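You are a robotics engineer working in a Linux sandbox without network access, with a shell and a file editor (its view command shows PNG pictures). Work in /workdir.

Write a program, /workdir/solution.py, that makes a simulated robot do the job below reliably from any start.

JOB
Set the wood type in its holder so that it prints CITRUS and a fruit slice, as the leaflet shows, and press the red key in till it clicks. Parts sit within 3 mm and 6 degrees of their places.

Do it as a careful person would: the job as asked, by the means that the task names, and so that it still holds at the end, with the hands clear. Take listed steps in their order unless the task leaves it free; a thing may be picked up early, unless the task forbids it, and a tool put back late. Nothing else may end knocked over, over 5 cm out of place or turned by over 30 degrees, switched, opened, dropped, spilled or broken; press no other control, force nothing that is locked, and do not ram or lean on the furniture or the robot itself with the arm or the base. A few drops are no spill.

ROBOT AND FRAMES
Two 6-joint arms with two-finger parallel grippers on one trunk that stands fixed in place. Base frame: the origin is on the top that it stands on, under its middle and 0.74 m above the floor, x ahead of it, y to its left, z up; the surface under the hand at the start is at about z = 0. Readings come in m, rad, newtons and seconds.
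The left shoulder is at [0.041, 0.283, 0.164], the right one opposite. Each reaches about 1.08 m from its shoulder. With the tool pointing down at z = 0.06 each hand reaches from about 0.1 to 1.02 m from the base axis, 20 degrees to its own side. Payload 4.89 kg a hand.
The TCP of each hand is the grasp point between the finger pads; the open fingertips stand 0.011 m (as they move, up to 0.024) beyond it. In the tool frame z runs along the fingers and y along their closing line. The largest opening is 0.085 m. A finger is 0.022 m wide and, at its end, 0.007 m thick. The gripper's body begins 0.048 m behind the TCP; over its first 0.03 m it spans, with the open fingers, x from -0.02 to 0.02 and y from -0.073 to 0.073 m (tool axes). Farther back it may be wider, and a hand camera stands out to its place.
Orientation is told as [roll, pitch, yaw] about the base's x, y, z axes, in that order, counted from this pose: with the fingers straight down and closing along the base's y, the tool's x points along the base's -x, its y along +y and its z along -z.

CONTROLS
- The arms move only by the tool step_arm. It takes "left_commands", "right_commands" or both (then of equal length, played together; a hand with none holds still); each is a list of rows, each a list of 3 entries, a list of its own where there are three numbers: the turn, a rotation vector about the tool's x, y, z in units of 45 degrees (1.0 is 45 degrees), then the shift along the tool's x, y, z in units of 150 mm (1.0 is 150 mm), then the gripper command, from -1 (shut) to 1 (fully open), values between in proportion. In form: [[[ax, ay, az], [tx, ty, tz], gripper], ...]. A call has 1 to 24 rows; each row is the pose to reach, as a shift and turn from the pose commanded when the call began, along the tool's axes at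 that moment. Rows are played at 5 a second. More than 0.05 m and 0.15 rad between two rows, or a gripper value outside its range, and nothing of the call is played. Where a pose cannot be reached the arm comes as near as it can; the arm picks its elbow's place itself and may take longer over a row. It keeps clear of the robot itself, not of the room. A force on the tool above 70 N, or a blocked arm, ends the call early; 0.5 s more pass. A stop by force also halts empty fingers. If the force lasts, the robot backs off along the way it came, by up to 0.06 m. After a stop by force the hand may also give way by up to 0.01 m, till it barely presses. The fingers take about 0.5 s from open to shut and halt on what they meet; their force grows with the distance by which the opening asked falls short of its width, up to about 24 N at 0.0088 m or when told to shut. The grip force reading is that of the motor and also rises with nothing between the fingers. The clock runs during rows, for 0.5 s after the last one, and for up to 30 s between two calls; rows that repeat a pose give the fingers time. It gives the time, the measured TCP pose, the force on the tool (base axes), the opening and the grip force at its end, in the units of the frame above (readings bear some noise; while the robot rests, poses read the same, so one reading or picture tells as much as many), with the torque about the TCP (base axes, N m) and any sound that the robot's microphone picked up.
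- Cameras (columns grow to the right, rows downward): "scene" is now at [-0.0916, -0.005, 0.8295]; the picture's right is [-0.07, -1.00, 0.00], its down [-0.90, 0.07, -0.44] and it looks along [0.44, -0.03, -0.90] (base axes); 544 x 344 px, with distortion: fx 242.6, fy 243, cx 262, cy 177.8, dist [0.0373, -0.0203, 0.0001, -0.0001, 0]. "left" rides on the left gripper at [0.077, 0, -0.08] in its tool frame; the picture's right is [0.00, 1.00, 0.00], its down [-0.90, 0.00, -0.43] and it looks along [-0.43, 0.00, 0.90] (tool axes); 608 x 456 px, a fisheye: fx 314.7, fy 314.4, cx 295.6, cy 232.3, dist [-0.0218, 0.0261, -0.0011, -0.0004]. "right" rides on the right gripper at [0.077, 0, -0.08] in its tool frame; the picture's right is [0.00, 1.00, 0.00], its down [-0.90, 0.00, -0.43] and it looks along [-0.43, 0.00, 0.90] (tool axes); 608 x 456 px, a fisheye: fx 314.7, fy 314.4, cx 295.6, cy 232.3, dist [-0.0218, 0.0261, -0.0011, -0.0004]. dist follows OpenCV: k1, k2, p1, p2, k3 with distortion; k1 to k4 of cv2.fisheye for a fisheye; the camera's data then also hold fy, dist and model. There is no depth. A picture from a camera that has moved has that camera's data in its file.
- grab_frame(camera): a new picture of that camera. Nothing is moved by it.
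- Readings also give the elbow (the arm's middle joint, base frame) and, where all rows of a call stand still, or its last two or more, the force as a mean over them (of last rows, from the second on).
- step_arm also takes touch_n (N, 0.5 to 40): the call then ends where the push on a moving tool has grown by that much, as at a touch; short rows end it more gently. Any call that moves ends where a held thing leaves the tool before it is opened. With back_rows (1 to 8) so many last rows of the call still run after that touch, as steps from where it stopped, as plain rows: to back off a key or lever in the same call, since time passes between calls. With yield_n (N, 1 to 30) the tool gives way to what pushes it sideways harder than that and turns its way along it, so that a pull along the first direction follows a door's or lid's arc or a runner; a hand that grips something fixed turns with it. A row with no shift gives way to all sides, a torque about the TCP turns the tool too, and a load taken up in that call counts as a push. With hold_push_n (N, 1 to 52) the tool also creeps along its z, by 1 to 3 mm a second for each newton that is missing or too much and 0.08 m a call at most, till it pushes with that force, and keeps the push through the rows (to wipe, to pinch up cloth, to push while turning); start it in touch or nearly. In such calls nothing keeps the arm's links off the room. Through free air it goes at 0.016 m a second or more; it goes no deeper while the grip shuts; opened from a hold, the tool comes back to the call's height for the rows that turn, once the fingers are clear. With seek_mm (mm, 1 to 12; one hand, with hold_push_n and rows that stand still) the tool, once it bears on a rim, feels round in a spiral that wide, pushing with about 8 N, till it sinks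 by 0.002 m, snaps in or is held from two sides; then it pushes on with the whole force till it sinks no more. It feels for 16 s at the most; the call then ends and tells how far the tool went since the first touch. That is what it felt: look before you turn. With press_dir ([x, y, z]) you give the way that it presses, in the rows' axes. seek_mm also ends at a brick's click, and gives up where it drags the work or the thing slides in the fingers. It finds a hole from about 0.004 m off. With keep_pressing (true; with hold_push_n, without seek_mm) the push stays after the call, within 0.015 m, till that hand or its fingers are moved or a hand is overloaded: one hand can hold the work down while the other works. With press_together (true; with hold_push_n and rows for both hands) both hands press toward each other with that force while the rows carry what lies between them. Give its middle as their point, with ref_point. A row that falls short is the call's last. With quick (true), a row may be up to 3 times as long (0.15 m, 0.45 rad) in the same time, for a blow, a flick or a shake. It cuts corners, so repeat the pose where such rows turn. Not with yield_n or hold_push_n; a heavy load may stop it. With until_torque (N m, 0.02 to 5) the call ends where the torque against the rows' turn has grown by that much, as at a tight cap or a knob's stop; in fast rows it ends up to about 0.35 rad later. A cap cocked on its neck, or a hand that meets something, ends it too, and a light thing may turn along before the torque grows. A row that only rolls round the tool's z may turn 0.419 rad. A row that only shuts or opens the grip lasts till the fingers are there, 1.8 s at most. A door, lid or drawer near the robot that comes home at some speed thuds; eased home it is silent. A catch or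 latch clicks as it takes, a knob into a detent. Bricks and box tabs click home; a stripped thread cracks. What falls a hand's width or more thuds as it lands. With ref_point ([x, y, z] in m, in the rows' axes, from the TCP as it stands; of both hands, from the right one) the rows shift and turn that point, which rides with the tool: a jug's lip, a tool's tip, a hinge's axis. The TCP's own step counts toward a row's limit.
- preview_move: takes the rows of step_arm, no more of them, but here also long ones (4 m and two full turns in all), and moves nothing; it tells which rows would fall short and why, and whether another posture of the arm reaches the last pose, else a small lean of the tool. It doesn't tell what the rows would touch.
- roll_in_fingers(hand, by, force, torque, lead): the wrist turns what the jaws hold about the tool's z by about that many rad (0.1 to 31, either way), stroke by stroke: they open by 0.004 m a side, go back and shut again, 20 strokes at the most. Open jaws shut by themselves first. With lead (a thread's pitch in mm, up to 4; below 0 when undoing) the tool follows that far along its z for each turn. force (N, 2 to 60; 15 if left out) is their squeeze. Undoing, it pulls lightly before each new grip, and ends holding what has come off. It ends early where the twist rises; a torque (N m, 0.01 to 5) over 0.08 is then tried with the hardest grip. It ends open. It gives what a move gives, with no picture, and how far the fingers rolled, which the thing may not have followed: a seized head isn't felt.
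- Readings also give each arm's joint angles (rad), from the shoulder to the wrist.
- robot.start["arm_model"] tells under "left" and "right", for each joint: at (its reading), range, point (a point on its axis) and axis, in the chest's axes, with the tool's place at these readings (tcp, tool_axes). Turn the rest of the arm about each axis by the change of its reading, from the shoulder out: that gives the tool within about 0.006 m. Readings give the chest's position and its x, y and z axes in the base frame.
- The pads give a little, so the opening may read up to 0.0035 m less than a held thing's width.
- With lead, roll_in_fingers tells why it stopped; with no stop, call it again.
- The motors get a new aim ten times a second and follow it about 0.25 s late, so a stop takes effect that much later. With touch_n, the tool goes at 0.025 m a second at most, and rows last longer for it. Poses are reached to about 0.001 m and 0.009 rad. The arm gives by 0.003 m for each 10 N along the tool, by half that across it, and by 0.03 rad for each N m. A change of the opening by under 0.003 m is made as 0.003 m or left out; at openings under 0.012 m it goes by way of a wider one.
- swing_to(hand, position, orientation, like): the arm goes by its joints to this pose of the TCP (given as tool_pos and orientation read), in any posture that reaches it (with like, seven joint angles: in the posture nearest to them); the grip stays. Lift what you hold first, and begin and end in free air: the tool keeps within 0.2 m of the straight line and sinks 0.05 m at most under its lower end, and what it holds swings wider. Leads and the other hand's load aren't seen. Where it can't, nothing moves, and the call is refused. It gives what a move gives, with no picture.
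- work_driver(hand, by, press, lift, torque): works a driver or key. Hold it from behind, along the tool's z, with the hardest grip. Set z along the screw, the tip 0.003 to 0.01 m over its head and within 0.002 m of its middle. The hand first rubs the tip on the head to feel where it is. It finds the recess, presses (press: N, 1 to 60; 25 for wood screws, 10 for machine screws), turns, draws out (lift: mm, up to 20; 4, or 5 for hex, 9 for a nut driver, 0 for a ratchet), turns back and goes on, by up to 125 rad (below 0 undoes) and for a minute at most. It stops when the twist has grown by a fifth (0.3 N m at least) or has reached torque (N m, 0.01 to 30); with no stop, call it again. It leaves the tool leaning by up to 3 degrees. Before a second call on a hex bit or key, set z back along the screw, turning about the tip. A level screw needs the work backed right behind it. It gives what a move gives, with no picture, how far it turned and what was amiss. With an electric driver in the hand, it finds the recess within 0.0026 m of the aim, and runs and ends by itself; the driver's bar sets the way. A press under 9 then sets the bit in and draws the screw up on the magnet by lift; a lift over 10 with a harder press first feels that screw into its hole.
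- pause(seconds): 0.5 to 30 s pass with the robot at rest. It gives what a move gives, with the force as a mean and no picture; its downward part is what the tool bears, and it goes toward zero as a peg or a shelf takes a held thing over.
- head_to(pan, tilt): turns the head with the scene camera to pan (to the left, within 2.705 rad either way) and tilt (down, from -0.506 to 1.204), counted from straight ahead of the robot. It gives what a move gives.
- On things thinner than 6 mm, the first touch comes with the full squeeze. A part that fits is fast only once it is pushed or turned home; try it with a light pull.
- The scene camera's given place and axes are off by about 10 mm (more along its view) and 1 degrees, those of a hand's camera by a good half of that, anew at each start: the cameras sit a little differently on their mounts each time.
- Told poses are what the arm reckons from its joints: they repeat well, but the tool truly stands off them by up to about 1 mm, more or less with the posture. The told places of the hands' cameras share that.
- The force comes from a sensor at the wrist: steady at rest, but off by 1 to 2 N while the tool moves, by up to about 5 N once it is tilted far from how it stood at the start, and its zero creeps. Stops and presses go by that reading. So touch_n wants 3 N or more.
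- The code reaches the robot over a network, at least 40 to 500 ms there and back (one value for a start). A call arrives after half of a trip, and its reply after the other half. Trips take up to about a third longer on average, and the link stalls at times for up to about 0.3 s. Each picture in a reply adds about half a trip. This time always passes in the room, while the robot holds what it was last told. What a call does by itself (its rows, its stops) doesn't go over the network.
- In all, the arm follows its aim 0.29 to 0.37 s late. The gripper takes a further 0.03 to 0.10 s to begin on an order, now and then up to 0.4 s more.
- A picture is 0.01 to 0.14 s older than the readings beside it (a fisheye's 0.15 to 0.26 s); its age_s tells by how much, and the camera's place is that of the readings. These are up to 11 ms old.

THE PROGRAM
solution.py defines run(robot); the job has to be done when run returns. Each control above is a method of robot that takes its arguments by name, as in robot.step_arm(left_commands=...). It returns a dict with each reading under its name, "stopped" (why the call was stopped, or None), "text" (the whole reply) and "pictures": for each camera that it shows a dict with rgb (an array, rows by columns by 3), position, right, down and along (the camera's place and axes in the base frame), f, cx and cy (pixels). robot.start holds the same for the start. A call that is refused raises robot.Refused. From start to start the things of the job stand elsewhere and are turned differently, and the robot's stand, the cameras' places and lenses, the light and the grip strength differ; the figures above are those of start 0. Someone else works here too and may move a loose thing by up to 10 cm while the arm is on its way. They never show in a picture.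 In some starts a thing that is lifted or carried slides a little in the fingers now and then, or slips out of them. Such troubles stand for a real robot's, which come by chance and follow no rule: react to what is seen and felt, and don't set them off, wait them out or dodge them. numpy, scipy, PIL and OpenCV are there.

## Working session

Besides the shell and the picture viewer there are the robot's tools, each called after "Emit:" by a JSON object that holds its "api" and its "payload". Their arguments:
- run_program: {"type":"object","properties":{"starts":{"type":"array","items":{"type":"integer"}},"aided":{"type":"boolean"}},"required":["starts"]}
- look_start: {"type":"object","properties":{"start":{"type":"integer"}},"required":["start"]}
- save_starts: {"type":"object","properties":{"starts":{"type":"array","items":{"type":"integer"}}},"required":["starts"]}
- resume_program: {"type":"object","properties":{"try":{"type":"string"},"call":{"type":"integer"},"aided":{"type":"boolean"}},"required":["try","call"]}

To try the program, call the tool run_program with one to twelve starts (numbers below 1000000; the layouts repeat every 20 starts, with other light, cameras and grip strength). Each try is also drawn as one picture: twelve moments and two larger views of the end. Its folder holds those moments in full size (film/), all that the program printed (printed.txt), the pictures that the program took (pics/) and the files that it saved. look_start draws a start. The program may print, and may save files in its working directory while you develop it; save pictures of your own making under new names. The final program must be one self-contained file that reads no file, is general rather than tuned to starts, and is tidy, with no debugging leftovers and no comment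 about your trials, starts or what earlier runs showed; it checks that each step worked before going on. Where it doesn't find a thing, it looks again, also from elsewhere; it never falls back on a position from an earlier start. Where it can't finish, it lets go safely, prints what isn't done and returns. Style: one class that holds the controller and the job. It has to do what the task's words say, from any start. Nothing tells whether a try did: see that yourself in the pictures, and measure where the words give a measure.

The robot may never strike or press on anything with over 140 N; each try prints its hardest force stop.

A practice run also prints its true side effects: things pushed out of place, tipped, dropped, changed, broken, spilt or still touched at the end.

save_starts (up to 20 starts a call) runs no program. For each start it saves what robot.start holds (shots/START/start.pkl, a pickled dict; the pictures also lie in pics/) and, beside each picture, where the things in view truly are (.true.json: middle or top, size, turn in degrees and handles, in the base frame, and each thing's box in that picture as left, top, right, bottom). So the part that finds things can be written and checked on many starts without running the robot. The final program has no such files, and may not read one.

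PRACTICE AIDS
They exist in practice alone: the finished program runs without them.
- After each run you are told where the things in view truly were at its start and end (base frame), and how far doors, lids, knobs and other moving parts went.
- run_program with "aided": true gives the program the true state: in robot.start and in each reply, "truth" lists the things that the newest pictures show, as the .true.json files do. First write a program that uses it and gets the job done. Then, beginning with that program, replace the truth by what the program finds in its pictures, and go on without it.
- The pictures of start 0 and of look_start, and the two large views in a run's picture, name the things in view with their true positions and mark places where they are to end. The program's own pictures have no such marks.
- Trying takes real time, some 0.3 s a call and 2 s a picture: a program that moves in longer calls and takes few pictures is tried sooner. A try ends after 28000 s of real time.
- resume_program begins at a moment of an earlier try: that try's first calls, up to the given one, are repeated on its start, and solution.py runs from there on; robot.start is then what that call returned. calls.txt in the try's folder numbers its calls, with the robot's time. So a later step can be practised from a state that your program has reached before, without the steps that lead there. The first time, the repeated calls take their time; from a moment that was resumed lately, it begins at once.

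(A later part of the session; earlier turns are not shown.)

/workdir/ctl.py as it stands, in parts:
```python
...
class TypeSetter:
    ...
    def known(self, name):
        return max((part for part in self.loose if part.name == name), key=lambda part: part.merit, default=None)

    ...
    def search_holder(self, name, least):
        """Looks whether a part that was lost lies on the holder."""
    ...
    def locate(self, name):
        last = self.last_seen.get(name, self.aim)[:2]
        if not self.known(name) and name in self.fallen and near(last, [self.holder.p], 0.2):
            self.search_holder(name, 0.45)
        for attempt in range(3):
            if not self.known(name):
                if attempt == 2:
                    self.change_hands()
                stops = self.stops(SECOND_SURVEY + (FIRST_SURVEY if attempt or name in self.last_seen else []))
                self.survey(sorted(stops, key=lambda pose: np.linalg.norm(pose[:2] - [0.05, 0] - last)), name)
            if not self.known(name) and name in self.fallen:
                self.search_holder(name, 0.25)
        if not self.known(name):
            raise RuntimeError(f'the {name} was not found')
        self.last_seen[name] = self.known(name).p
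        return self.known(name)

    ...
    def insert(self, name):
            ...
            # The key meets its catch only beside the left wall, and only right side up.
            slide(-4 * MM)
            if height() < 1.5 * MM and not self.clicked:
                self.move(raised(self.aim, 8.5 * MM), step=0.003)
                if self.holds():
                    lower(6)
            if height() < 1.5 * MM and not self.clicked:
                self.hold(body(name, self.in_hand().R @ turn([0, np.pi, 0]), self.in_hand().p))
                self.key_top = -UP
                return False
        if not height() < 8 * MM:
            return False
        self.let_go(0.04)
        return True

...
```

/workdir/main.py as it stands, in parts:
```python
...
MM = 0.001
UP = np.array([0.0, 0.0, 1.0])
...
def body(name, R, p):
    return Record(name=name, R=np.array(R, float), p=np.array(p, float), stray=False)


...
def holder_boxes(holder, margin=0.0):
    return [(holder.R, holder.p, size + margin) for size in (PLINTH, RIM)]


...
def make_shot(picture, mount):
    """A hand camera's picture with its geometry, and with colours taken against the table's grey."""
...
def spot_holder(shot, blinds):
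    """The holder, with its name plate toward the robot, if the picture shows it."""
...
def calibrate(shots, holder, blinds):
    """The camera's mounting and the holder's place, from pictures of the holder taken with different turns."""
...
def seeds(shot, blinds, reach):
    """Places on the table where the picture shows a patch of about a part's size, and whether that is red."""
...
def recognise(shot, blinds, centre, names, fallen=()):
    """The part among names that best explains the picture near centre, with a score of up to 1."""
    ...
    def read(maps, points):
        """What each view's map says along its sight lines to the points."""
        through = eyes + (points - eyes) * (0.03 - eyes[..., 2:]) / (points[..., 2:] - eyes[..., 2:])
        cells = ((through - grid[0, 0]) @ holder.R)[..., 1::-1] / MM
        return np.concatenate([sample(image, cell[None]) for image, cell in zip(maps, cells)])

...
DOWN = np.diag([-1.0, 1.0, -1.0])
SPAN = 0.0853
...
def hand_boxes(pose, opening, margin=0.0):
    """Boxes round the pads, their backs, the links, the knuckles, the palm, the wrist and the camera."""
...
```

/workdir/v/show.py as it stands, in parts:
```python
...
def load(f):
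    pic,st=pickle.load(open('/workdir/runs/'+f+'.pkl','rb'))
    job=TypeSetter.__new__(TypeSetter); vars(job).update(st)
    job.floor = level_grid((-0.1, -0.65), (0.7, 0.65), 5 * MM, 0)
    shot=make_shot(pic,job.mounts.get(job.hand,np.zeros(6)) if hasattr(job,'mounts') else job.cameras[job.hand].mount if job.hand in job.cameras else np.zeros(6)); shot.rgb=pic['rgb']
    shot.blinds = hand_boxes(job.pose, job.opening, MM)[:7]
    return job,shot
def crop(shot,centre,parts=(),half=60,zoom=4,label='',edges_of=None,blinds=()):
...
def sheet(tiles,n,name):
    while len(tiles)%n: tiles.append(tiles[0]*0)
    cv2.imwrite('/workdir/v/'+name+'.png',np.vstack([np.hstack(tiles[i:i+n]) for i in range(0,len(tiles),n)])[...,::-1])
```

Emit:
{"api": "run_program", "payload": {"starts": [64,65,66,67,68,69,70,71,72,73,74,75]}}

```text
start 64: the program ran to its end; ended at 597 s after 317 calls; force stops 0; side effects: none; picture: runs/034_start64/film.png
truly, at the start (base frame, m): letter c block middle [0.326, -0.089, 0.012], turned -22.0 degrees; letter i block middle [0.235, -0.294, 0.012], turned 169.0 degrees; letter t block middle [0.161, -0.236, 0.012], turned -108.0 degrees; letter r block middle [0.391, 0.089, 0.012], turned 18.0 degrees; letter u block middle [0.401, -0.058, 0.012], turned 96.0 degrees; letter s block middle [0.338, -0.282, 0.012], turned -136.0 degrees; fruit slice block middle [0.467, 0.126, 0.012], turned -70.0 degrees; locking key middle [0.148, -0.302, 0.008], turned -174.0 degrees; leaflet middle [0.564, -0.202, 0.133], turned -93.0 degrees; blue whole pan middle [0.302, -0.575, 0.006], turned -88.0 degrees; yellow whole pan middle [0.243, -0.489, 0.006], turned -103.0 degrees; black whole pan middle [0.298, -0.629, 0.006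], turned -97.0 degrees; orange whole pan middle [0.239, -0.543, 0.006], turned -103.0 degrees; letter o block middle [0.324, 0.109, 0.012], turned -100.0 degrees; brown whole pan middle [0.234, -0.596, 0.006], turned -89.0 degrees; letter e block middle [0.202, -0.372, 0.012], turned -102.0 degrees
truly, at the end (base frame, m): letter c block middle [0.247, -0.198, 0.033], turned -95.0 degrees; letter i block middle [0.249, -0.181, 0.033], turned -95.0 degrees; letter t block middle [0.25, -0.164, 0.033], turned -95.0 degrees; letter r block middle [0.253, -0.143, 0.033], turned -95.0 degrees; letter u block middle [0.255, -0.121, 0.033], turned -95.0 degrees; letter s block middle [0.256, -0.1, 0.033], turned 85.0 degrees; fruit slice block middle [0.258, -0.076, 0.033], turned 85.0 degrees; locking key middle [0.26, -0.051, 0.031], turned -95.0 degrees; letter o block middle [0.324, 0.109, 0.012], turned -100.0 degrees; letter e block middle [0.202, -0.372, 0.012], turned -102.0 degrees; leaflet middle [0.564, -0.202, 0.133], turned -93.0 degrees; yellow whole pan middle [0.243, -0.489, 0.006], turned -103.0 degrees; pink whole pan middle [0.178, -0.483, 0.006], turned -92.0 degrees
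truly, parts that move: white card box left front ear turns from 90 (shut) to 0 (open) degrees: -0 at the start, -0 to -0 on the way, -0 at the end; white card box left side turns from 90 (shut) to 0 (open) degrees: 0 at the start, 0 to 0 on the way, 0 at the end; white card box left back ear turns from 90 (shut) to 0 (open) degrees: 0 at the start, 0 to 0 on the way, 0 at the end; white card box front wall turns from 90 (shut) to 0 (open) degrees: -0 at the start, -0 to -0 on the way, -0 at the end; white card box wall top turns from 90 (shut) to 0 (open) degrees: -0 at the start, -0 to -0 on the way, -0 at the end

start 65: the program ran to its end; ended at 561 s after 314 calls; force stops 0; side effects: none; picture: runs/034_start65/film.png
truly, at the start (base frame, m): letter c block middle [0.253, 0.203, 0.012], turned 132.0 degrees; letter i block middle [0.351, -0.087, 0.012], turned -147.0 degrees; letter t block middle [0.379, -0.279, 0.012], turned -56.0 degrees; letter r block middle [0.133, -0.016, 0.012], turned -117.0 degrees; letter u block middle [0.33, 0.029, 0.012], turned -138.0 degrees; letter s block middle [0.352, -0.158, 0.012], turned 160.0 degrees; fruit slice block middle [0.244, 0.259, 0.012], turned -105.0 degrees; locking key middle [0.181, -0.268, 0.008], turned -180.0 degrees; leaflet middle [0.526, -0.09, 0.133], turned -87.0 degrees; letter o block middle [0.257, 0.141, 0.012], turned -93.0 degrees; letter e block middle [0.196, -0.352, 0.012], turned -95.0 degrees; yellow whole pan middle [0.252, -0.463, 0.006], turned -96.0 degrees
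truly, at the end (base frame, m): letter c block middle [0.219, -0.173, 0.033], turned -88.0 degrees; letter i block middle [0.219, -0.156, 0.033], turned 92.0 degrees; letter t block middle [0.218, -0.14, 0.033], turned -88.0 degrees; letter r block middle [0.217, -0.119, 0.033], turned -88.0 degrees; letter u block middle [0.216, -0.096, 0.033], turned -88.0 degrees; letter s block middle [0.215, -0.075, 0.033], turned -88.0 degrees; fruit slice block middle [0.214, -0.051, 0.033], turned 92.0 degrees; locking key middle [0.213, -0.026, 0.031], turned -88.0 degrees; letter o block middle [0.257, 0.141, 0.012], turned -93.0 degrees; letter e block middle [0.196, -0.352, 0.012], turned -95.0 degrees; leaflet middle [0.526, -0.09, 0.133], turned -87.0 degrees; yellow whole pan middle [0.252, -0.463, 0.006], turned -96.0 degrees; pink whole pan middle [0.186, -0.465, 0.006], turned -85.0 degrees; white card box left front ear middle [0.008, 0.818, 0.002], turned to -0.0 degrees (shut 90.0, open 0.0)
truly, parts that move: white card box front wall turns from 90 (shut) to 0 (open) degrees: -0 at the start, -0 to -0 on the way, -0 at the end; white card box wall top turns from 90 (shut) to 0 (open) degrees: -0 at the start, -0 to -0 on the way, -0 at the end; white card box inner wall turns from 90 (shut) to 0 (open) degrees: -0 at the start, -0 to -0 on the way, -0 at the end; white card box right front ear turns from 90 (shut) to 0 (open) degrees: -0 at the start, -0 to -0 on the way, -0 at the end; white card box right side turns from 90 (shut) to 0 (open) degrees: 0 at the start, 0 to 0 on the way, 0 at the end; white card box left front ear turns from 90 (shut) to 0 (open) degrees: -0 at the start, -0 to -0 on the way, -0 at the end

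start 66: the program ran to its end; ended at 476 s after 228 calls; force stops 0; side effects: none; picture: runs/034_start66/film.png
truly, at the start (base frame, m): letter c block middle [0.436, 0.25, 0.012], turned -172.0 degrees; letter i block middle [0.163, 0.042, 0.012], turned 152.0 degrees; letter t block middle [0.291, -0.162, 0.012], turned 156.0 degrees; letter r block middle [0.341, 0.201, 0.012], turned -70.0 degrees; letter u block middle [0.387, -0.278, 0.012], turned -151.0 degrees; letter s block middle [0.349, -0.178, 0.012], turned 125.0 degrees; fruit slice block middle [0.408, -0.095, 0.012], turned 17.0 degrees; locking key middle [0.376, 0.037, 0.008], turned 145.0 degrees; leaflet middle [0.574, 0.008, 0.133], turned -79.0 degrees; leaflet middle [0.648, -0.675, 0.133], turned -86.0 degrees; blue whole pan middle [0.403, -0.437, 0.006], turned -79.0 degrees; black whole pan middle [0.407, -0.49, 0.006], turned -88.0 degrees; letter o block middle [0.315, 0.243, 0.012], turned -91.0 degrees; brown whole pan middle [0.339, -0.468, 0.006], turned -80.0 degrees; orange whole pan middle [0.335, -0.415, 0.006], turned -94.0 degrees; green whole pan middle [0.343, -0.522, 0.006], turned -87.0 degrees
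truly, at the end (base frame, m): letter c block middle [0.289, -0.073, 0.033], turned -86.0 degrees; letter i block middle [0.288, -0.056, 0.033], turned -86.0 degrees; letter t block middle [0.286, -0.039, 0.033], turned -86.0 degrees; letter r block middle [0.284, -0.018, 0.033], turned -86.0 degrees; letter u block middle [0.283, 0.004, 0.033], turned -86.0 degrees; letter s block middle [0.282, 0.025, 0.033], turned -86.0 degrees; fruit slice block middle [0.28, 0.05, 0.033], turned -176.0 degrees; locking key middle [0.278, 0.075, 0.031], turned 94.0 degrees; leaflet middle [0.574, 0.008, 0.133], turned -79.0 degrees; letter o block middle [0.315, 0.243, 0.012], turned -91.0 degrees; letter e block middle [0.272, -0.252, 0.012], turned -93.0 degrees; yellow whole pan middle [0.331, -0.361, 0.006], turned -94.0 degrees; pink whole pan middle [0.265, -0.366, 0.006], turned -83.0 degrees
truly, parts that move: white card box left front ear turns from 90 (shut) to 0 (open) degrees: -0 at the start, -0 to -0 on the way, -0 at the end; white card box inner wall turns from 90 (shut) to 0 (open) degrees: -0 at the start, -0 to -0 on the way, -0 at the end; white card box wall top turns from 90 (shut) to 0 (open) degrees: -0 at the start, -0 to -0 on the way, -0 at the end; white card box front wall turns from 90 (shut) to 0 (open) degrees: -0 at the start, -0 to -0 on the way, -0 at the end

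start 67: the program ran to its end; ended at 374 s after 219 calls; force stops 0; side effects: none; picture: runs/034_start67/film.png
truly, at the start (base frame, m): letter c block middle [0.162, 0.049, 0.012], turned 144.0 degrees; letter i block middle [0.316, -0.194, 0.012], turned -24.0 degrees; letter t block middle [0.408, 0.065, 0.012], turned -178.0 degrees; letter r block middle [0.387, -0.075, 0.012], turned 94.0 degrees; letter u block middle [0.14, -0.01, 0.012], turned 180.0 degrees; letter s block middle [0.235, 0.253, 0.012], turned 72.0 degrees; fruit slice block middle [0.262, 0.205, 0.012], turned 83.0 degrees; locking key middle [0.407, -0.258, 0.008], turned 120.0 degrees; leaflet middle [0.586, -0.135, 0.133], turned -89.0 degrees; letter e block middle [0.255, -0.247, 0.012], turned -102.0 degrees; yellow whole pan middle [0.296, -0.364, 0.006], turned -103.0 degrees; letter o block middle [0.378, 0.234, 0.012], turned -100.0 degrees
truly, at the end (base frame, m): letter c block middle [0.301, -0.073, 0.033], turned -95.0 degrees; letter i block middle [0.302, -0.056, 0.033], turned 85.0 degrees; letter t block middle [0.304, -0.04, 0.033], turned -95.0 degrees; letter r block middle [0.306, -0.019, 0.033], turned -95.0 degrees; letter u block middle [0.308, 0.003, 0.033], turned -95.0 degrees; letter s block middle [0.309, 0.024, 0.033], turned -95.0 degrees; fruit slice block middle [0.311, 0.049, 0.033], turned -95.0 degrees; locking key middle [0.314, 0.074, 0.031], turned 85.0 degrees; letter o block middle [0.378, 0.234, 0.012], turned -100.0 degrees; letter e block middle [0.255, -0.247, 0.012], turned -102.0 degrees; leaflet middle [0.586, -0.135, 0.133], turned -89.0 degrees; yellow whole pan middle [0.296, -0.364, 0.006], turned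 -103.0 degrees; pink whole pan middle [0.23, -0.359, 0.006], turned -92.0 degrees
truly, parts that move: white card box left front ear turns from 90 (shut) to 0 (open) degrees: -0 at the start, -0 to -0 on the way, -0 at the end

start 68: the program ran to its end; ended at 1310 s after 732 calls; force stops 0; side effects: none; picture: runs/034_start68/film.png
truly, at the start (base frame, m): letter c block middle [0.279, 0.083, 0.012], turned 128.0 degrees; letter i block middle [0.402, -0.12, 0.012], turned -76.0 degrees; letter t block middle [0.048, -0.21, 0.012], turned -40.0 degrees; letter r block middle [0.127, -0.019, 0.012], turned -151.0 degrees; letter u block middle [0.399, -0.247, 0.012], turned -31.0 degrees; letter s block middle [0.365, 0.141, 0.012], turned 37.0 degrees; fruit slice block middle [0.087, -0.137, 0.012], turned 28.0 degrees; locking key middle [0.103, -0.243, 0.008], turned 75.0 degrees; leaflet middle [0.56, -0.1, 0.133], turned -97.0 degrees; letter o block middle [0.311, 0.134, 0.012], turned -101.0 degrees; blue whole pan middle [0.274, -0.55, 0.006], turned -89.0 degrees; yellow whole pan middle [0.217, -0.462, 0.006], turned -104.0 degrees; orange whole pan middle [0.211, -0.516, 0.006], turned -104.0 degrees; black whole pan middle [0.268, -0.604, 0.006], turned -98.0 degrees; brown whole pan middle [0.205, -0.57, 0.006], turned -90.0 degrees; letter e block middle [0.178, -0.344, 0.012], turned -103.0 degrees
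truly, at the end (base frame, m): letter c block middle [0.227, -0.171, 0.033], turned -96.0 degrees; letter i block middle [0.229, -0.154, 0.033], turned 84.0 degrees; letter t block middle [0.231, -0.138, 0.033], turned -96.0 degrees; letter r block middle [0.233, -0.117, 0.033], turned -96.0 degrees; letter u block middle [0.235, -0.095, 0.033], turned -96.0 degrees; letter s block middle [0.238, -0.074, 0.033], turned 84.0 degrees; fruit slice block middle [0.241, -0.049, 0.033], turned 174.0 degrees; locking key middle [0.321, 0.004, 0.015], turned 1.0 degrees; letter o block middle [0.311, 0.134, 0.012], turned -101.0 degrees; letter e block middle [0.178, -0.344, 0.012], turned -103.0 degrees; leaflet middle [0.56, -0.1, 0.133], turned -97.0 degrees; yellow whole pan middle [0.217, -0.462, 0.006], turned -104.0 degrees; pink whole pan middle [0.151, -0.455, 0.006], turned -93.0 degrees
Not done: the key was not found. Still to set: key.

start 69: the program ran to its end; ended at 840 s after 430 calls; force stops 0; side effects: none; picture: runs/034_start69/film.png
truly, at the start (base frame, m): letter c block middle [0.269, 0.232, 0.012], turned 110.0 degrees; letter i block middle [0.122, 0.062, 0.012], turned 80.0 degrees; letter t block middle [0.374, 0.189, 0.012], turned 34.0 degrees; letter r block middle [0.04, 0.209, 0.012], turned 40.0 degrees; letter u block middle [0.255, -0.225, 0.012], turned 146.0 degrees; letter s block middle [0.364, 0.029, 0.012], turned -15.0 degrees; fruit slice block middle [0.293, -0.006, 0.012], turned -150.0 degrees; locking key middle [0.177, -0.1, 0.008], turned 136.0 degrees; leaflet middle [0.515, 0.122, 0.133], turned -82.0 degrees; letter o block middle [0.234, 0.323, 0.012], turned -88.0 degrees; blue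 whole pan middle [0.352, -0.352, 0.006], turned -76.0 degrees; yellow whole pan middle [0.277, -0.28, 0.006], turned -91.0 degrees
truly, at the end (base frame, m): letter c block middle [0.222, 0.006, 0.033], turned -83.0 degrees; letter i block middle [0.22, 0.023, 0.033], turned -83.0 degrees; letter t block middle [0.218, 0.04, 0.033], turned -83.0 degrees; letter r block middle [0.215, 0.06, 0.033], turned -83.0 degrees; letter u block middle [0.212, 0.083, 0.033], turned -83.0 degrees; letter s block middle [0.21, 0.104, 0.033], turned 97.0 degrees; fruit slice block middle [0.207, 0.128, 0.033], turned 97.0 degrees; locking key middle [0.204, 0.152, 0.031], turned 97.0 degrees; letter o block middle [0.234, 0.323, 0.012], turned -88.0 degrees; letter e block middle [0.213, -0.173, 0.012], turned -90.0 degrees; leaflet middle [0.515, 0.122, 0.133], turned -82.0 degrees; yellow whole pan middle [0.277, -0.28, 0.006], turned -91.0 degrees; pink whole pan middle [0.212, -0.287, 0.006], turned -80.0 degrees
truly, parts that move: white card box inner wall turns from 90 (shut) to 0 (open) degrees: -0 at the start, -0 to -0 on the way, -0 at the end; white card box wall top turns from 90 (shut) to 0 (open) degrees: -0 at the start, -0 to -0 on the way, -0 at the end; white card box front wall turns from 90 (shut) to 0 (open) degrees: -0 at the start, -0 to -0 on the way, -0 at the end; white card box left front ear turns from 90 (shut) to 0 (open) degrees: -0 at the start, -0 to -0 on the way, -0 at the end

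start 70: the program ran to its end; ended at 396 s after 219 calls; force stops 0; side effects: none; picture: runs/034_start70/film.png
truly, at the start (base frame, m): letter c block middle [0.347, -0.073, 0.012], turned -32.0 degrees; letter i block middle [0.179, 0.144, 0.012], turned 73.0 degrees; letter t block middle [0.137, -0.022, 0.012], turned 109.0 degrees; letter r block middle [0.403, 0.024, 0.012], turned 18.0 degrees; letter u block middle [0.321, -0.209, 0.012], turned 66.0 degrees; letter s block middle [0.127, 0.05, 0.012], turned -152.0 degrees; fruit slice block middle [0.37, 0.206, 0.012], turned -108.0 degrees; locking key middle [0.192, -0.153, 0.008], turned -81.0 degrees; leaflet middle [0.572, 0.112, 0.133], turned -85.0 degrees; blue whole pan middle [0.354, -0.406, 0.006], turned -82.0 degrees; black whole pan middle [0.355, -0.46, 0.006], turned -92.0 degrees; yellow whole pan middle [0.288, -0.326, 0.006], turned -98.0 degrees; orange whole pan middle [0.288, -0.38, 0.006], turned -98.0 degrees; brown whole pan middle [0.289, -0.434, 0.006], turned -83.0 degrees; green whole pan middle [0.289, -0.488, 0.006], turned -91.0 degrees; leaflet middle [0.583, -0.661, 0.133], turned -90.0 degrees
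truly, at the end (base frame, m): letter c block middle [0.265, -0.035, 0.033], turned -90.0 degrees; letter i block middle [0.265, -0.018, 0.033], turned 90.0 degrees; letter t block middle [0.265, -0.002, 0.033], turned -90.0 degrees; letter r block middle [0.265, 0.019, 0.033], turned -90.0 degrees; letter u block middle [0.265, 0.042, 0.033], turned -90.0 degrees; letter s block middle [0.264, 0.063, 0.033], turned -90.0 degrees; fruit slice block middle [0.264, 0.087, 0.033], turned 90.0 degrees; locking key middle [0.264, 0.112, 0.031], turned 90.0 degrees; letter o block middle [0.313, 0.278, 0.012], turned -95.0 degrees; letter e block middle [0.236, -0.213, 0.012], turned -97.0 degrees; leaflet middle [0.572, 0.112, 0.133], turned -85.0 degrees; yellow whole pan middle [0.288, -0.326, 0.006], turned -98.0 degrees; pink whole pan middle [0.222, -0.326, 0.006], turned -87.0 degrees
truly, parts that move: white card box inner wall turns from 90 (shut) to 0 (open) degrees: -0 at the start, -0 to -0 on the way, -0 at the end

start 71: the program ran to its end; ended at 500 s after 279 calls; force stops 0; side effects: none; picture: runs/034_start71/film.png
truly, at the start (base frame, m): letter c block middle [0.258, 0.22, 0.012], turned -109.0 degrees; letter i block middle [0.407, -0.277, 0.012], turned 126.0 degrees; letter t block middle [0.427, -0.192, 0.012], turned -140.0 degrees; letter r block middle [0.362, -0.031, 0.012], turned 136.0 degrees; letter u block middle [0.347, -0.12, 0.012], turned 161.0 degrees; letter s block middle [0.245, 0.113, 0.012], turned -130.0 degrees; fruit slice block middle [0.153, -0.109, 0.012], turned -38.0 degrees; locking key middle [0.328, -0.249, 0.008], turned 160.0 degrees; leaflet middle [0.562, -0.036, 0.133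], turned -88.0 degrees; blue whole pan middle [0.345, -0.511, 0.006], turned -81.0 degrees; black whole pan middle [0.347, -0.565, 0.006], turned -90.0 degrees; yellow whole pan middle [0.277, -0.432, 0.006], turned -97.0 degrees; letter o block middle [0.289, 0.171, 0.012], turned -93.0 degrees; orange whole pan middle [0.278, -0.486, 0.006], turned -97.0 degrees; brown whole pan middle [0.28, -0.54, 0.006], turned -82.0 degrees; leaflet middle [0.579, -0.761, 0.133], turned -88.0 degrees
truly, at the end (base frame, m): letter c block middle [0.248, -0.142, 0.033], turned -88.0 degrees; letter i block middle [0.248, -0.125, 0.033], turned -88.0 degrees; letter t block middle [0.247, -0.109, 0.033], turned -88.0 degrees; letter r block middle [0.247, -0.088, 0.033], turned -88.0 degrees; letter u block middle [0.246, -0.065, 0.033], turned -88.0 degrees; letter s block middle [0.245, -0.044, 0.033], turned 92.0 degrees; fruit slice block middle [0.244, -0.02, 0.033], turned 92.0 degrees; locking key middle [0.244, 0.005, 0.031], turned -88.0 degrees; letter o block middle [0.289, 0.171, 0.012], turned -93.0 degrees; letter e block middle [0.223, -0.321, 0.012], turned -95.0 degrees; leaflet middle [0.562, -0.036, 0.133], turned -88.0 degrees; yellow whole pan middle [0.277, -0.432, 0.006], turned -97.0 degrees; pink whole pan middle [0.211, -0.434, 0.006], turned -86.0 degrees
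truly, parts that move: white card box left front ear turns from 90 (shut) to 0 (open) degrees: -0 at the start, -0 to -0 on the way, -0 at the end; white card box left side turns from 90 (shut) to 0 (open) degrees: 0 at the start, 0 to 0 on the way, 0 at the end; white card box inner wall turns from 90 (shut) to 0 (open) degrees: -0 at the start, -0 to -0 on the way, -0 at the end; white card box right front ear turns from 90 (shut) to 0 (open) degrees: -0 at the start, -0 to -0 on the way, -0 at the end

start 72: the program ran to its end; ended at 366 s after 210 calls; force stops 0; side effects: none; picture: runs/034_start72/film.png
truly, at the start (base frame, m): letter c block middle [0.216, 0.286, 0.012], turned -12.0 degrees; letter i block middle [0.145, 0.032, 0.012], turned 23.0 degrees; letter t block middle [0.367, -0.256, 0.012], turned -156.0 degrees; letter r block middle [0.312, 0.171, 0.012], turned -101.0 degrees; letter u block middle [0.35, -0.177, 0.012], turned -53.0 degrees; letter s block middle [0.064, 0.116, 0.012], turned 49.0 degrees; fruit slice block middle [0.31, 0.238, 0.012], turned 148.0 degrees; locking key middle [0.375, 0.037, 0.008], turned 101.0 degrees; leaflet middle [0.534, 0.107, 0.133], turned -90.0 degrees; letter o block middle [0.285, 0.296, 0.012], turned -96.0 degrees; yellow whole pan middle [0.241, -0.306, 0.006], turned -100.0 degrees; blue whole pan middle [0.305, -0.388, 0.006], turned -84.0 degrees; letter e block middle [0.193, -0.191, 0.012], turned -98.0 degrees
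truly, at the end (base frame, m): letter c block middle [0.228, -0.015, 0.033], turned -91.0 degrees; letter i block middle [0.228, 0.002, 0.033], turned -91.0 degrees; letter t block middle [0.228, 0.019, 0.033], turned -91.0 degrees; letter r block middle [0.229, 0.04, 0.033], turned -91.0 degrees; letter u block middle [0.23, 0.062, 0.033], turned -91.0 degrees; letter s block middle [0.23, 0.083, 0.033], turned -91.0 degrees; fruit slice block middle [0.231, 0.108, 0.033], turned -91.0 degrees; locking key middle [0.231, 0.133, 0.031], turned 89.0 degrees; letter o block middle [0.285, 0.296, 0.012], turned -96.0 degrees; letter e block middle [0.193, -0.191, 0.012], turned -98.0 degrees; leaflet middle [0.534, 0.107, 0.133], turned -90.0 degrees; yellow whole pan middle [0.241, -0.306, 0.006], turned -100.0 degrees; pink whole pan middle [0.175, -0.304, 0.006], turned -89.0 degrees
truly, parts that move: white card box inner wall turns from 90 (shut) to 0 (open) degrees: -0 at the start, -0 to -0 on the way, -0 at the end; white card box wall top turns from 90 (shut) to 0 (open) degrees: -0 at the start, -0 to -0 on the way, -0 at the end; white card box front wall turns from 90 (shut) to 0 (open) degrees: -0 at the start, -0 to -0 on the way, -0 at the end

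start 73: the program ran to its end; ended at 423 s after 244 calls; force stops 0; side effects: none; picture: runs/034_start73/film.png
truly, at the start (base frame, m): letter c block middle [0.352, -0.154, 0.012], turned 87.0 degrees; letter i block middle [0.018, -0.087, 0.012], turned 71.0 degrees; letter t block middle [0.303, -0.058, 0.012], turned 180.0 degrees; letter r block middle [0.241, 0.074, 0.012], turned 34.0 degrees; letter u block middle [0.133, -0.033, 0.012], turned -166.0 degrees; letter s block middle [0.351, 0.056, 0.012], turned 140.0 degrees; fruit slice block middle [0.369, 0.167, 0.012], turned 152.0 degrees; locking key middle [0.253, -0.29, 0.008], turned 117.0 degrees; leaflet middle [0.542, -0.138, 0.133], turned -96.0 degrees; letter o block middle [0.292, 0.143, 0.012], turned -99.0 degrees
truly, at the end (base frame, m): letter c block middle [0.22, -0.166, 0.033], turned -94.0 degrees; letter i block middle [0.221, -0.149, 0.033], turned -94.0 degrees; letter t block middle [0.223, -0.132, 0.033], turned -94.0 degrees; letter r block middle [0.224, -0.111, 0.033], turned -94.0 degrees; letter u block middle [0.225, -0.089, 0.033], turned -94.0 degrees; letter s block middle [0.227, -0.068, 0.033], turned -94.0 degrees; fruit slice block middle [0.229, -0.044, 0.033], turned -4.0 degrees; locking key middle [0.23, -0.018, 0.031], turned 86.0 degrees; letter o block middle [0.292, 0.143, 0.012], turned -99.0 degrees; letter e block middle [0.178, -0.341, 0.012], turned -101.0 degrees; leaflet middle [0.542, -0.138, 0.133], turned -96.0 degrees; yellow whole pan middle [0.221, -0.457, 0.006], turned -102.0 degrees; pink whole pan middle [0.155, -0.452, 0.006], turned -91.0 degrees
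truly, parts that move: white card box left front ear turns from 90 (shut) to 0 (open) degrees: -0 at the start, -0 to -0 on the way, -0 at the end; white card box left side turns from 90 (shut) to 0 (open) degrees: 0 at the start, 0 to 0 on the way, 0 at the end; white card box front wall turns from 90 (shut) to 0 (open) degrees: -0 at the start, -0 to -0 on the way, -0 at the end; white card box wall top turns from 90 (shut) to 0 (open) degrees: -0 at the start, -0 to -0 on the way, -0 at the end; white card box inner wall turns from 90 (shut) to 0 (open) degrees: -0 at the start, -0 to -0 on the way, -0 at the end

start 74: the program ran to its end; ended at 550 s after 297 calls; force stops 0; side effects: none; picture: runs/034_start74/film.png
truly, at the start (base frame, m): letter c block middle [0.34, 0.255, 0.012], turned 130.0 degrees; letter i block middle [0.212, -0.071, 0.012], turned -5.0 degrees; letter t block middle [0.208, 0.006, 0.012], turned 34.0 degrees; letter r block middle [0.427, 0.012, 0.012], turned 138.0 degrees; letter u block middle [0.407, -0.056, 0.012], turned -21.0 degrees; letter s block middle [0.178, 0.078, 0.012], turned 10.0 degrees; fruit slice block middle [0.436, 0.233, 0.012], turned -97.0 degrees; locking key middle [0.339, 0.12, 0.008], turned -6.0 degrees; leaflet middle [0.587, -0.132, 0.133], turned -89.0 degrees; letter o block middle [0.363, 0.198, 0.012], turned -99.0 degrees
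truly, at the end (base frame, m): letter c block middle [0.292, -0.111, 0.033], turned -94.0 degrees; letter i block middle [0.293, -0.094, 0.033], turned 86.0 degrees; letter t block middle [0.294, -0.077, 0.033], turned -94.0 degrees; letter r block middle [0.296, -0.056, 0.033], turned -94.0 degrees; letter u block middle [0.297, -0.034, 0.033], turned -94.0 degrees; letter s block middle [0.298, -0.013, 0.033], turned -94.0 degrees; fruit slice block middle [0.3, 0.012, 0.033], turned 86.0 degrees; locking key middle [0.302, 0.037, 0.031], turned -94.0 degrees; letter o block middle [0.363, 0.198, 0.012], turned -99.0 degrees; letter e block middle [0.25, -0.286, 0.012], turned -101.0 degrees; leaflet middle [0.587, -0.132, 0.133], turned -89.0 degrees; yellow whole pan middle [0.293, -0.402, 0.006], turned -102.0 degrees; pink whole pan middle [0.227, -0.397, 0.006], turned -91.0 degrees
truly, parts that move: white card box left front ear turns from 90 (shut) to 0 (open) degrees: -0 at the start, -0 to -0 on the way, -0 at the end; white card box left side turns from 90 (shut) to 0 (open) degrees: 0 at the start, 0 to 0 on the way, 0 at the end

start 75: the program ran to its end; ended at 464 s after 255 calls; force stops 0; side effects: none; picture: runs/034_start75/film.png
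truly, at the start (base frame, m): letter c block middle [0.061, -0.086, 0.012], turned 4.0 degrees; letter i block middle [0.303, -0.33, 0.012], turned -56.0 degrees; letter t block middle [0.124, -0.163, 0.012], turned -99.0 degrees; letter r block middle [0.188, -0.041, 0.012], turned 23.0 degrees; letter u block middle [0.166, -0.368, 0.012], turned 118.0 degrees; letter s block middle [0.389, -0.021, 0.012], turned -70.0 degrees; fruit slice block middle [0.395, 0.274, 0.012], turned 10.0 degrees; locking key middle [0.348, -0.253, 0.008], turned 119.0 degrees; leaflet middle [0.536, -0.128, 0.133], turned -91.0 degrees; leaflet middle [0.519, -0.795, 0.133], turned -94.0 degrees; blue whole pan middle [0.308, -0.525, 0.006], turned -86.0 degrees; black whole pan middle [0.305, -0.579, 0.006], turned -95.0 degrees; letter o block middle [0.314, 0.159, 0.012], turned -99.0 degrees
truly, at the end (base frame, m): letter c block middle [0.244, -0.149, 0.033], turned -94.0 degrees; letter i block middle [0.246, -0.133, 0.033], turned -94.0 degrees; letter t block middle [0.246, -0.116, 0.033], turned -94.0 degrees; letter r block middle [0.248, -0.095, 0.033], turned -93.0 degrees; letter u block middle [0.249, -0.073, 0.033], turned -93.0 degrees; letter s block middle [0.251, -0.052, 0.033], turned -93.0 degrees; fruit slice block middle [0.252, -0.027, 0.033], turned 177.0 degrees; locking key middle [0.254, -0.002, 0.031], turned -94.0 degrees; leaflet middle [0.536, -0.128, 0.133], turned -91.0 degrees; letter o block middle [0.314, 0.159, 0.012], turned -99.0 degrees; letter e block middle [0.204, -0.325, 0.012], turned -101.0 degrees; yellow whole pan middle [0.248, -0.441, 0.006], turned -102.0 degrees; pink whole pan middle [0.182, -0.437, 0.006], turned -91.0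 degrees
truly, parts that move: white card box left front ear turns from 90 (shut) to 0 (open) degrees: -0 at the start, -0 to -0 on the way, -0 at the end; white card box left side turns from 90 (shut) to 0 (open) degrees: 0 at the start, 0 to 0 on the way, 0 at the end; white card box front wall turns from 90 (shut) to 0 (open) degrees: -0 at the start, -0 to -0 on the way, -0 at the end; white card box wall top turns from 90 (shut) to 0 (open) degrees: -0 at the start, -0 to -0 on the way, -0 at the end; white card box inner wall turns from 90 (shut) to 0 (open) degrees: -0 at the start, -0 to -0 on the way, -0 at the end
```

```bash
cd /workdir && ls runs/034_start68/pics | head -8; ls runs/034_start68/pics | wc -l; cat runs/034_start68/pics/$(ls runs/034_start68/pics | grep json | sed -n 8p) | head -c 900; echo; grep -v "step_arm$\|grab_frame$\|preview_move$" runs/034_start68/calls.txt | cut -c1-150 | tail -30
```

```text
000_left.json
000_left.png
000_right.json
000_right.png
000_scene.json
000_scene.png
009_right.json
009_right.png
342
{"position": [0.2273, -0.1714, 0.1802], "right": [-1.0, 0.0016, -0.0031], "down": [0.0001, 0.9031, 0.4295], "along": [0.0034, 0.4295, -0.9031], "f": 314.7, "cx": 295.6, "cy": 232.3, "fy": 314.4, "dist": [-0.0218, 0.0261, -0.0011, -0.0004], "model": "fisheye", "age_s": 0.252}
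```

View /workdir/runs/034_start68/film.png

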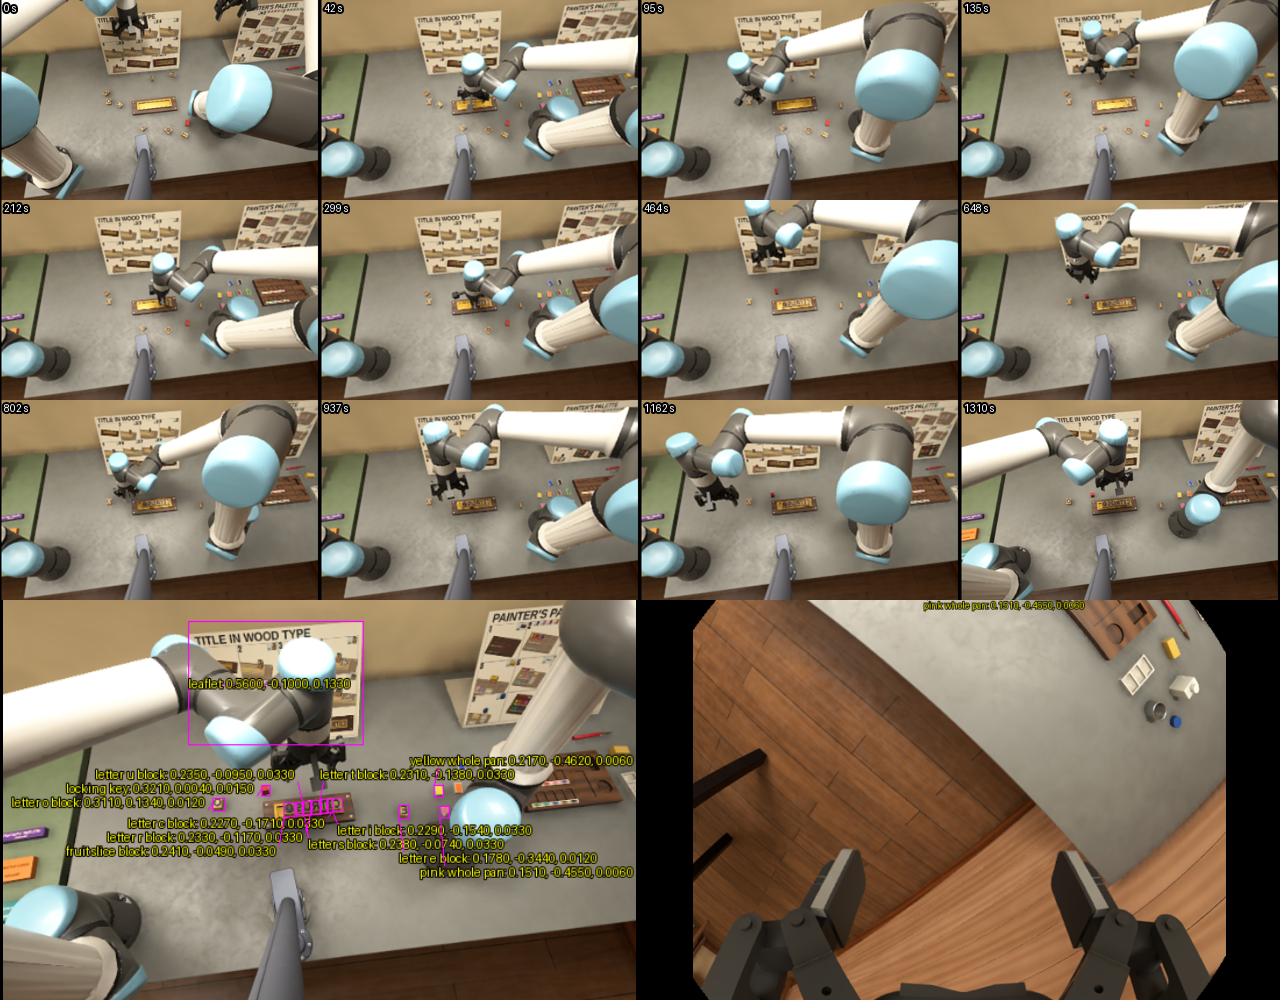

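```bash
cd /workdir/v && cat > raw.py <<'E'
from show import *
import json,glob
def pic(run,f):
    d=json.load(open(f)); d['rgb']=cv2.imread(f[:-4]+'png')[...,::-1].copy(); return d
def shots(run):
    fs=sorted(f for f in glob.glob('/workdir/runs/%s/pics/*.json'%run) if '/000_' not in f)
    return fs
def mount_of(run):
    fs=shots(run)[:7]; S=[make_shot(pic(run,f),np.zeros(6)) for f in fs]
    for s in S: s.blinds=hand_boxes(pose_of(s),SPAN,5*MM)[:7]
    h=spot_holder(S[0],[]); return calibrate(S,body('holder',h.R,h.p*[1,1,0]),[])
def pose_of(s):
    R,p=s.told; C=np.array([[0,1,0],[-0.9031,0,-0.4295],[-0.4295,0,0.9031]]).T
    T=R@C.T; return np.r_[p-T@[0.077,0,-0.08],Rotation.from_matrix(T@DOWN).as_euler('xyz')]
if __name__=='__main__':
    run='034_start68'; m,h=mount_of(run); print(h.p,h.support)
    T={int(l.split()[0]):l.split()[1] for l in open('/workdir/runs/%s/calls.txt'%run)}
    tiles=[]; c=np.array([0.321,0.004,0.016])
    for f in shots(run):
        n=int(f.split('/')[-1][:3])
        if not 330<float(T.get(n,0))<620: continue
        d=pic(run,f); s=make_shot(d,m); s.rgb=d['rgb']; s.blinds=hand_boxes(pose_of(s),SPAN,MM)[:7]; bl=holder_boxes(h,1.5*MM)
        sd=[(np.round(q*1000).tolist(),bool(r)) for q,r in seeds(s,bl,0.22) if np.linalg.norm(q[:2]-c[:2])<0.03]
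        p=recognise(s,bl,c,['key'],{'key'})
        print(n,T[n],np.round(pose_of(s),2).tolist(),sd,p and (np.round(p.p*1000).tolist(),round(float(p.score),2),round(float(p.support),2)))
        tiles.append(crop(s,c,[p] if p else [],half=50,zoom=2,label=str(n)))
    sheet(tiles[:32],8,'fd')
E
python3 -W ignore raw.py | head -45
```

```text
[ 0.23500062 -0.09930553  0.        ] 0.9595872742906277
174 334.9 [0.4, -0.24, 0.09, -0.0, -0.0, -0.54] [] None
194 373.8 [0.24, -0.09, 0.09, 0.01, -0.0, -1.68] [] None
197 377.9 [0.37, 0.14, 0.09, -0.0, 0.0, 0.66] [] None
214 410.2 [0.24, -0.07, 0.09, -0.01, -0.01, 1.46] [] None
217 415.7 [0.09, -0.14, 0.09, 0.0, -0.0, 2.05] [] None
235 448.1 [0.24, -0.05, 0.09, 0.01, -0.0, -1.68] [] None
239 454.1 [0.11, -0.23, 0.09, -0.0, -0.61, -1.94] [] None
247 467.8 [0.34, -0.0, 0.09, 0.0, 0.96, 1.57] [] None
255 485.0 [0.34, -0.02, 0.09, -0.0, -0.0, 1.57] [] None
274 519.9 [0.34, -0.02, 0.09, -0.0, 0.0, 1.57] [([341.0, 3.0, 16.0], True)] ([330.0, 10.0, 10.0], 0.68, 0.25)
283 534.0 [0.34, -0.04, 0.09, -0.0, -0.61, 1.57] [] None
286 538.5 [0.39, -0.02, 0.2, -0.0, 0.0, -0.0] [([340.0, -19.0, 16.0], True)] None
293 549.1 [0.35, -0.02, 0.09, -0.0, -0.61, 3.12] [] None
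300 558.6 [0.32, 0.06, 0.09, -0.0, 0.96, 1.57] [([318.0, 12.0, 16.0], True)] ([318.0, 7.0, 8.0], 0.85, 0.26)
309 582.1 [0.32, 0.02, 0.09, -0.0, -0.61, 1.57] [] None
312 585.9 [0.38, 0.1, 0.2, 0.0, -0.0, 0.0] [] None
315 590.0 [0.39, -0.02, 0.2, 0.0, -0.0, 0.0] [] None
319 594.9 [0.22, 0.0, 0.2, 0.0, 0.25, 0.0] [] None
322 603.1 [0.38, -0.13, 0.2, -0.0, -0.0, -0.0] [] None
325 608.5 [0.39, 0.22, 0.2, -0.0, -0.0, -0.0] [] ([318.0, 15.0, 8.0], 0.51, 0.25)
329 615.1 [0.32, 0.04, 0.09, 0.0, -0.0, 0.02] [] None
```

View /workdir/v/fd.png

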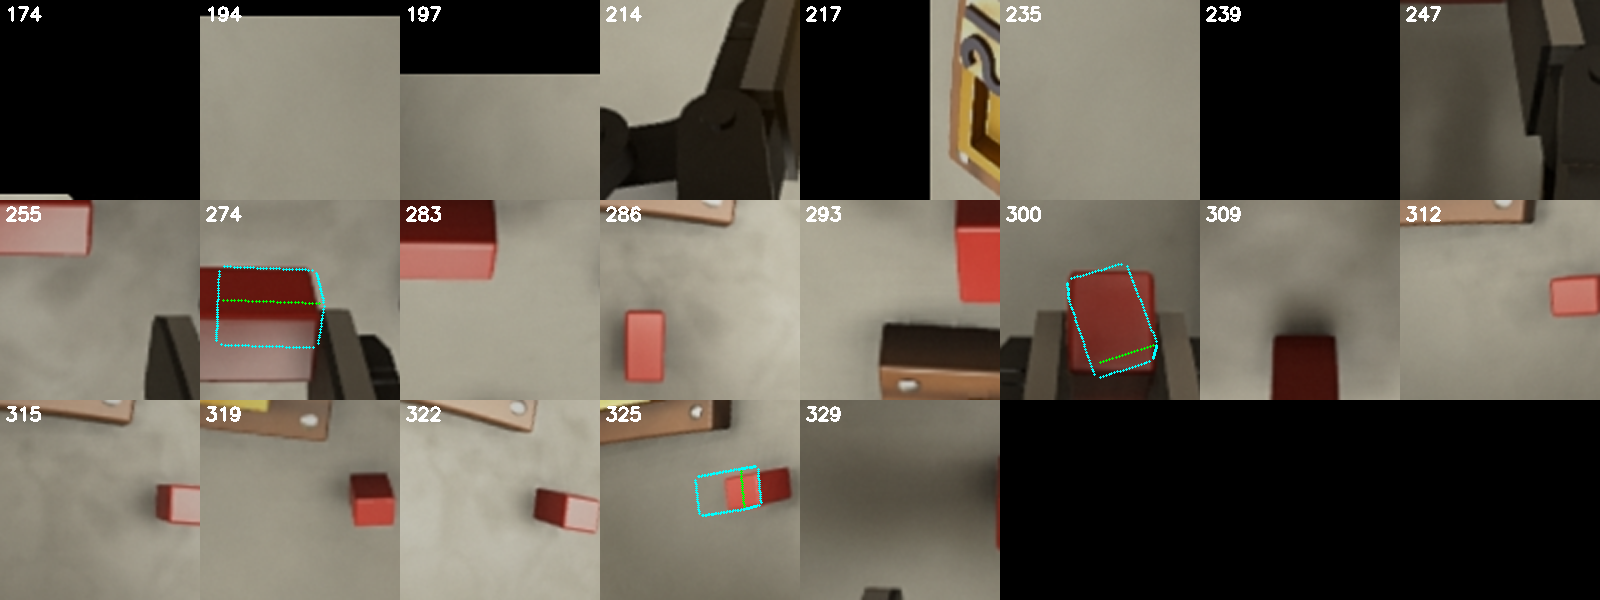

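```bash
cd /workdir && python3 - <<'E'
c=open('ctl.py').read()
def rep(s,a,b):
    assert s.count(a)==1,a
    return s.replace(a,b)
c=rep(c,'''                self.key_top = -UP
''','''                self.key_top = -UP
                self.fallen.add(name)
''')
c=rep(c,'''            if not self.known(name) and name in self.fallen:
                self.search_holder(name, 0.25)
''','''            if not self.known(name):
                self.fallen.add(name)
                self.search_holder(name, 0.25)
''')
open('ctl.py','w').write(c)
E
cd v; cat > k68.py <<'E'
from raw import *
run='034_start68'; m,h=mount_of(run)
for f in shots(run):
    n=int(f.split('/')[-1][:3])
    if not (n in (255,283,286,293) or 305<n<460): continue
    d=pic(run,f); s=make_shot(d,m); s.rgb=d['rgb']; s.blinds=hand_boxes(pose_of(s),SPAN,MM)[:7]; bl=holder_boxes(h,1.5*MM)
    out=[]
    for q,r in seeds(s,bl,0.22):
        if np.linalg.norm(q[:2]-[0.33,0.01])<0.06:
            p=recognise(s,bl,q,['key'],{'key'})
            out.append((bool(r),p and (np.round(p.p*1000).tolist(),round(float(p.score),2),round(float(p.support),2))))
    print(n,np.round(pose_of(s),2).tolist(),out)
E
python3 -W ignore k68.py
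```

```text
255 [0.34, -0.02, 0.09, -0.0, -0.0, 1.57] [(True, ([340.0, -20.0, 10.0], 0.96, 0.89))]
283 [0.34, -0.04, 0.09, -0.0, -0.61, 1.57] [(True, ([340.0, -17.0, 8.0], 0.95, 0.57))]
286 [0.39, -0.02, 0.2, -0.0, 0.0, -0.0] [(True, ([341.0, -20.0, 10.0], 1.0, 0.89)), (True, ([341.0, -20.0, 10.0], 1.0, 0.91))]
293 [0.35, -0.02, 0.09, -0.0, -0.61, 3.12] [(True, ([334.0, -20.0, 10.0], 0.94, 0.52))]
309 [0.32, 0.02, 0.09, -0.0, -0.61, 1.57] [(True, ([320.0, 40.0, 15.0], 0.92, 0.81))]
312 [0.38, 0.1, 0.2, 0.0, -0.0, 0.0] [(True, ([320.0, 39.0, 15.0], 0.99, 0.96))]
315 [0.39, -0.02, 0.2, 0.0, -0.0, 0.0] [(True, ([320.0, 40.0, 15.0], 0.94, 0.92))]
319 [0.22, 0.0, 0.2, 0.0, 0.25, 0.0] [(True, ([320.0, 39.0, 15.0], 0.94, 0.76))]
322 [0.38, -0.13, 0.2, -0.0, -0.0, -0.0] [(True, ([320.0, 41.0, 15.0], 0.94, 0.87))]
325 [0.39, 0.22, 0.2, -0.0, -0.0, -0.0] [(True, ([320.0, 39.0, 15.0], 0.99, 0.99))]
329 [0.32, 0.04, 0.09, 0.0, -0.0, 0.02] [(True, ([320.0, 40.0, 15.0], 0.96, 0.91))]
332 [0.39, -0.02, 0.2, -0.0, -0.0, -0.0] [(True, ([320.0, 40.0, 15.0], 0.94, 0.97))]
336 [0.38, 0.1, 0.2, -0.0, -0.0, -0.0] [(True, ([320.0, 39.0, 15.0], 0.99, 0.96))]
339 [0.22, 0.0, 0.2, 0.0, 0.25, -0.0] [(True, ([320.0, 39.0, 15.0], 0.94, 0.84))]
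342 [0.38, -0.13, 0.2, 0.0, 0.0, -0.0] [(True, ([320.0, 41.0, 15.0], 0.93, 0.78))]
345 [0.39, 0.22, 0.2, 0.0, 0.0, -0.0] [(True, ([320.0, 40.0, 15.0], 0.98, 1.0))]
350 [0.32, 0.03, 0.09, 0.0, 0.0, -3.13] [(True, ([320.0, 39.0, 15.0], 0.97, 0.9))]
355 [0.39, -0.02, 0.2, 0.0, 0.0, 0.01] [(True, ([320.0, 40.0, 15.0], 0.94, 0.95))]
358 [0.38, 0.1, 0.2, -0.0, -0.0, -0.0] [(True, ([320.0, 39.0, 15.0], 0.99, 1.0))]
361 [0.22, 0.0, 0.2, -0.0, 0.25, -0.01] [(True, ([320.0, 39.0, 15.0], 0.95, 0.83))]
364 [0.38, -0.13, 0.2, -0.0, -0.0, -0.0] [(True, ([320.0, 41.0, 15.0], 0.93, 0.74))]
367 [0.39, 0.22, 0.2, -0.0, -0.0, -0.0] [(True, ([320.0, 39.0, 15.0], 0.98, 0.99))]
380 [0.39, -0.02, 0.2, -0.0, 0.01, 0.0] [(True, ([320.0, 35.0, 15.0], 0.95, 0.84))]
383 [0.38, 0.1, 0.2, -0.0, 0.0, 0.0] [(True, ([320.0, 34.0, 15.0], 0.99, 0.97))]
386 [0.22, 0.0, 0.2, -0.0, 0.25, -0.0] [(True, ([321.0, 34.0, 15.0], 0.95, 0.91))]
389 [0.38, -0.13, 0.2, -0.0, -0.0, -0.0] [(True, ([320.0, 35.0, 15.0], 0.93, 0.78))]
392 [0.39, 0.22, 0.2, -0.0, -0.0, -0.0] [(True, ([320.0, 34.0, 15.0], 0.98, 0.99))]
407 [0.39, -0.02, 0.2, -0.0, 0.0, 0.0] [(True, ([320.0, 28.0, 15.0], 0.95, 0.92))]
410 [0.38, 0.1, 0.2, -0.0, 0.0, 0.0] [(True, ([320.0, 27.0, 15.0], 0.99, 0.99))]
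413 [0.22, 0.0, 0.2, -0.0, 0.25, -0.0] [(True, ([321.0, 27.0, 15.0], 0.93, 0.82))]
416 [0.38, -0.13, 0.2, -0.0, -0.0, -0.0] [(True, ([320.0, 28.0, 15.0], 0.92, 0.77))]
420 [0.39, 0.22, 0.2, -0.0, -0.0, -0.0] [(True, ([320.0, 28.0, 15.0], 0.99, 0.96))]
425 [0.3, 0.02, 0.09, -0.0, -0.61, 0.01] [(True, ([320.0, 28.0, 15.0], 0.95, 0.84))]
428 [0.39, -0.02, 0.2, 0.0, -0.01, -0.0] [(True, ([320.0, 28.0, 15.0], 0.95, 0.97))]
431 [0.38, 0.1, 0.2, 0.0, 0.0, 0.01] [(True, ([320.0, 27.0, 15.0], 0.99, 1.0))]
434 [0.22, 0.0, 0.2, -0.0, 0.25, 0.0] [(True, ([320.0, 27.0, 15.0], 0.93, 0.88))]
437 [0.38, -0.13, 0.2, -0.0, -0.0, 0.0] [(True, ([320.0, 28.0, 15.0], 0.92, 0.78))]
440 [0.39, 0.22, 0.2, -0.0, -0.0, 0.0] [(True, ([320.0, 28.0, 15.0], 0.98, 0.96))]
447 [0.34, 0.02, 0.09, -0.0, -0.61, -3.13] [(True, ([321.0, 28.0, 15.0], 0.95, 0.92))]
451 [0.39, -0.02, 0.2, -0.0, 0.0, 0.0] [(True, ([320.0, 28.0, 15.0], 0.95, 0.95))]
454 [0.38, 0.1, 0.2, -0.0, 0.0, 0.0] [(True, ([320.0, 27.0, 15.0], 0.99, 0.96))]
457 [0.22, 0.0, 0.2, 0.0, 0.25, -0.0] [(True, ([320.0, 28.0, 15.0], 0.93, 0.84))]
```

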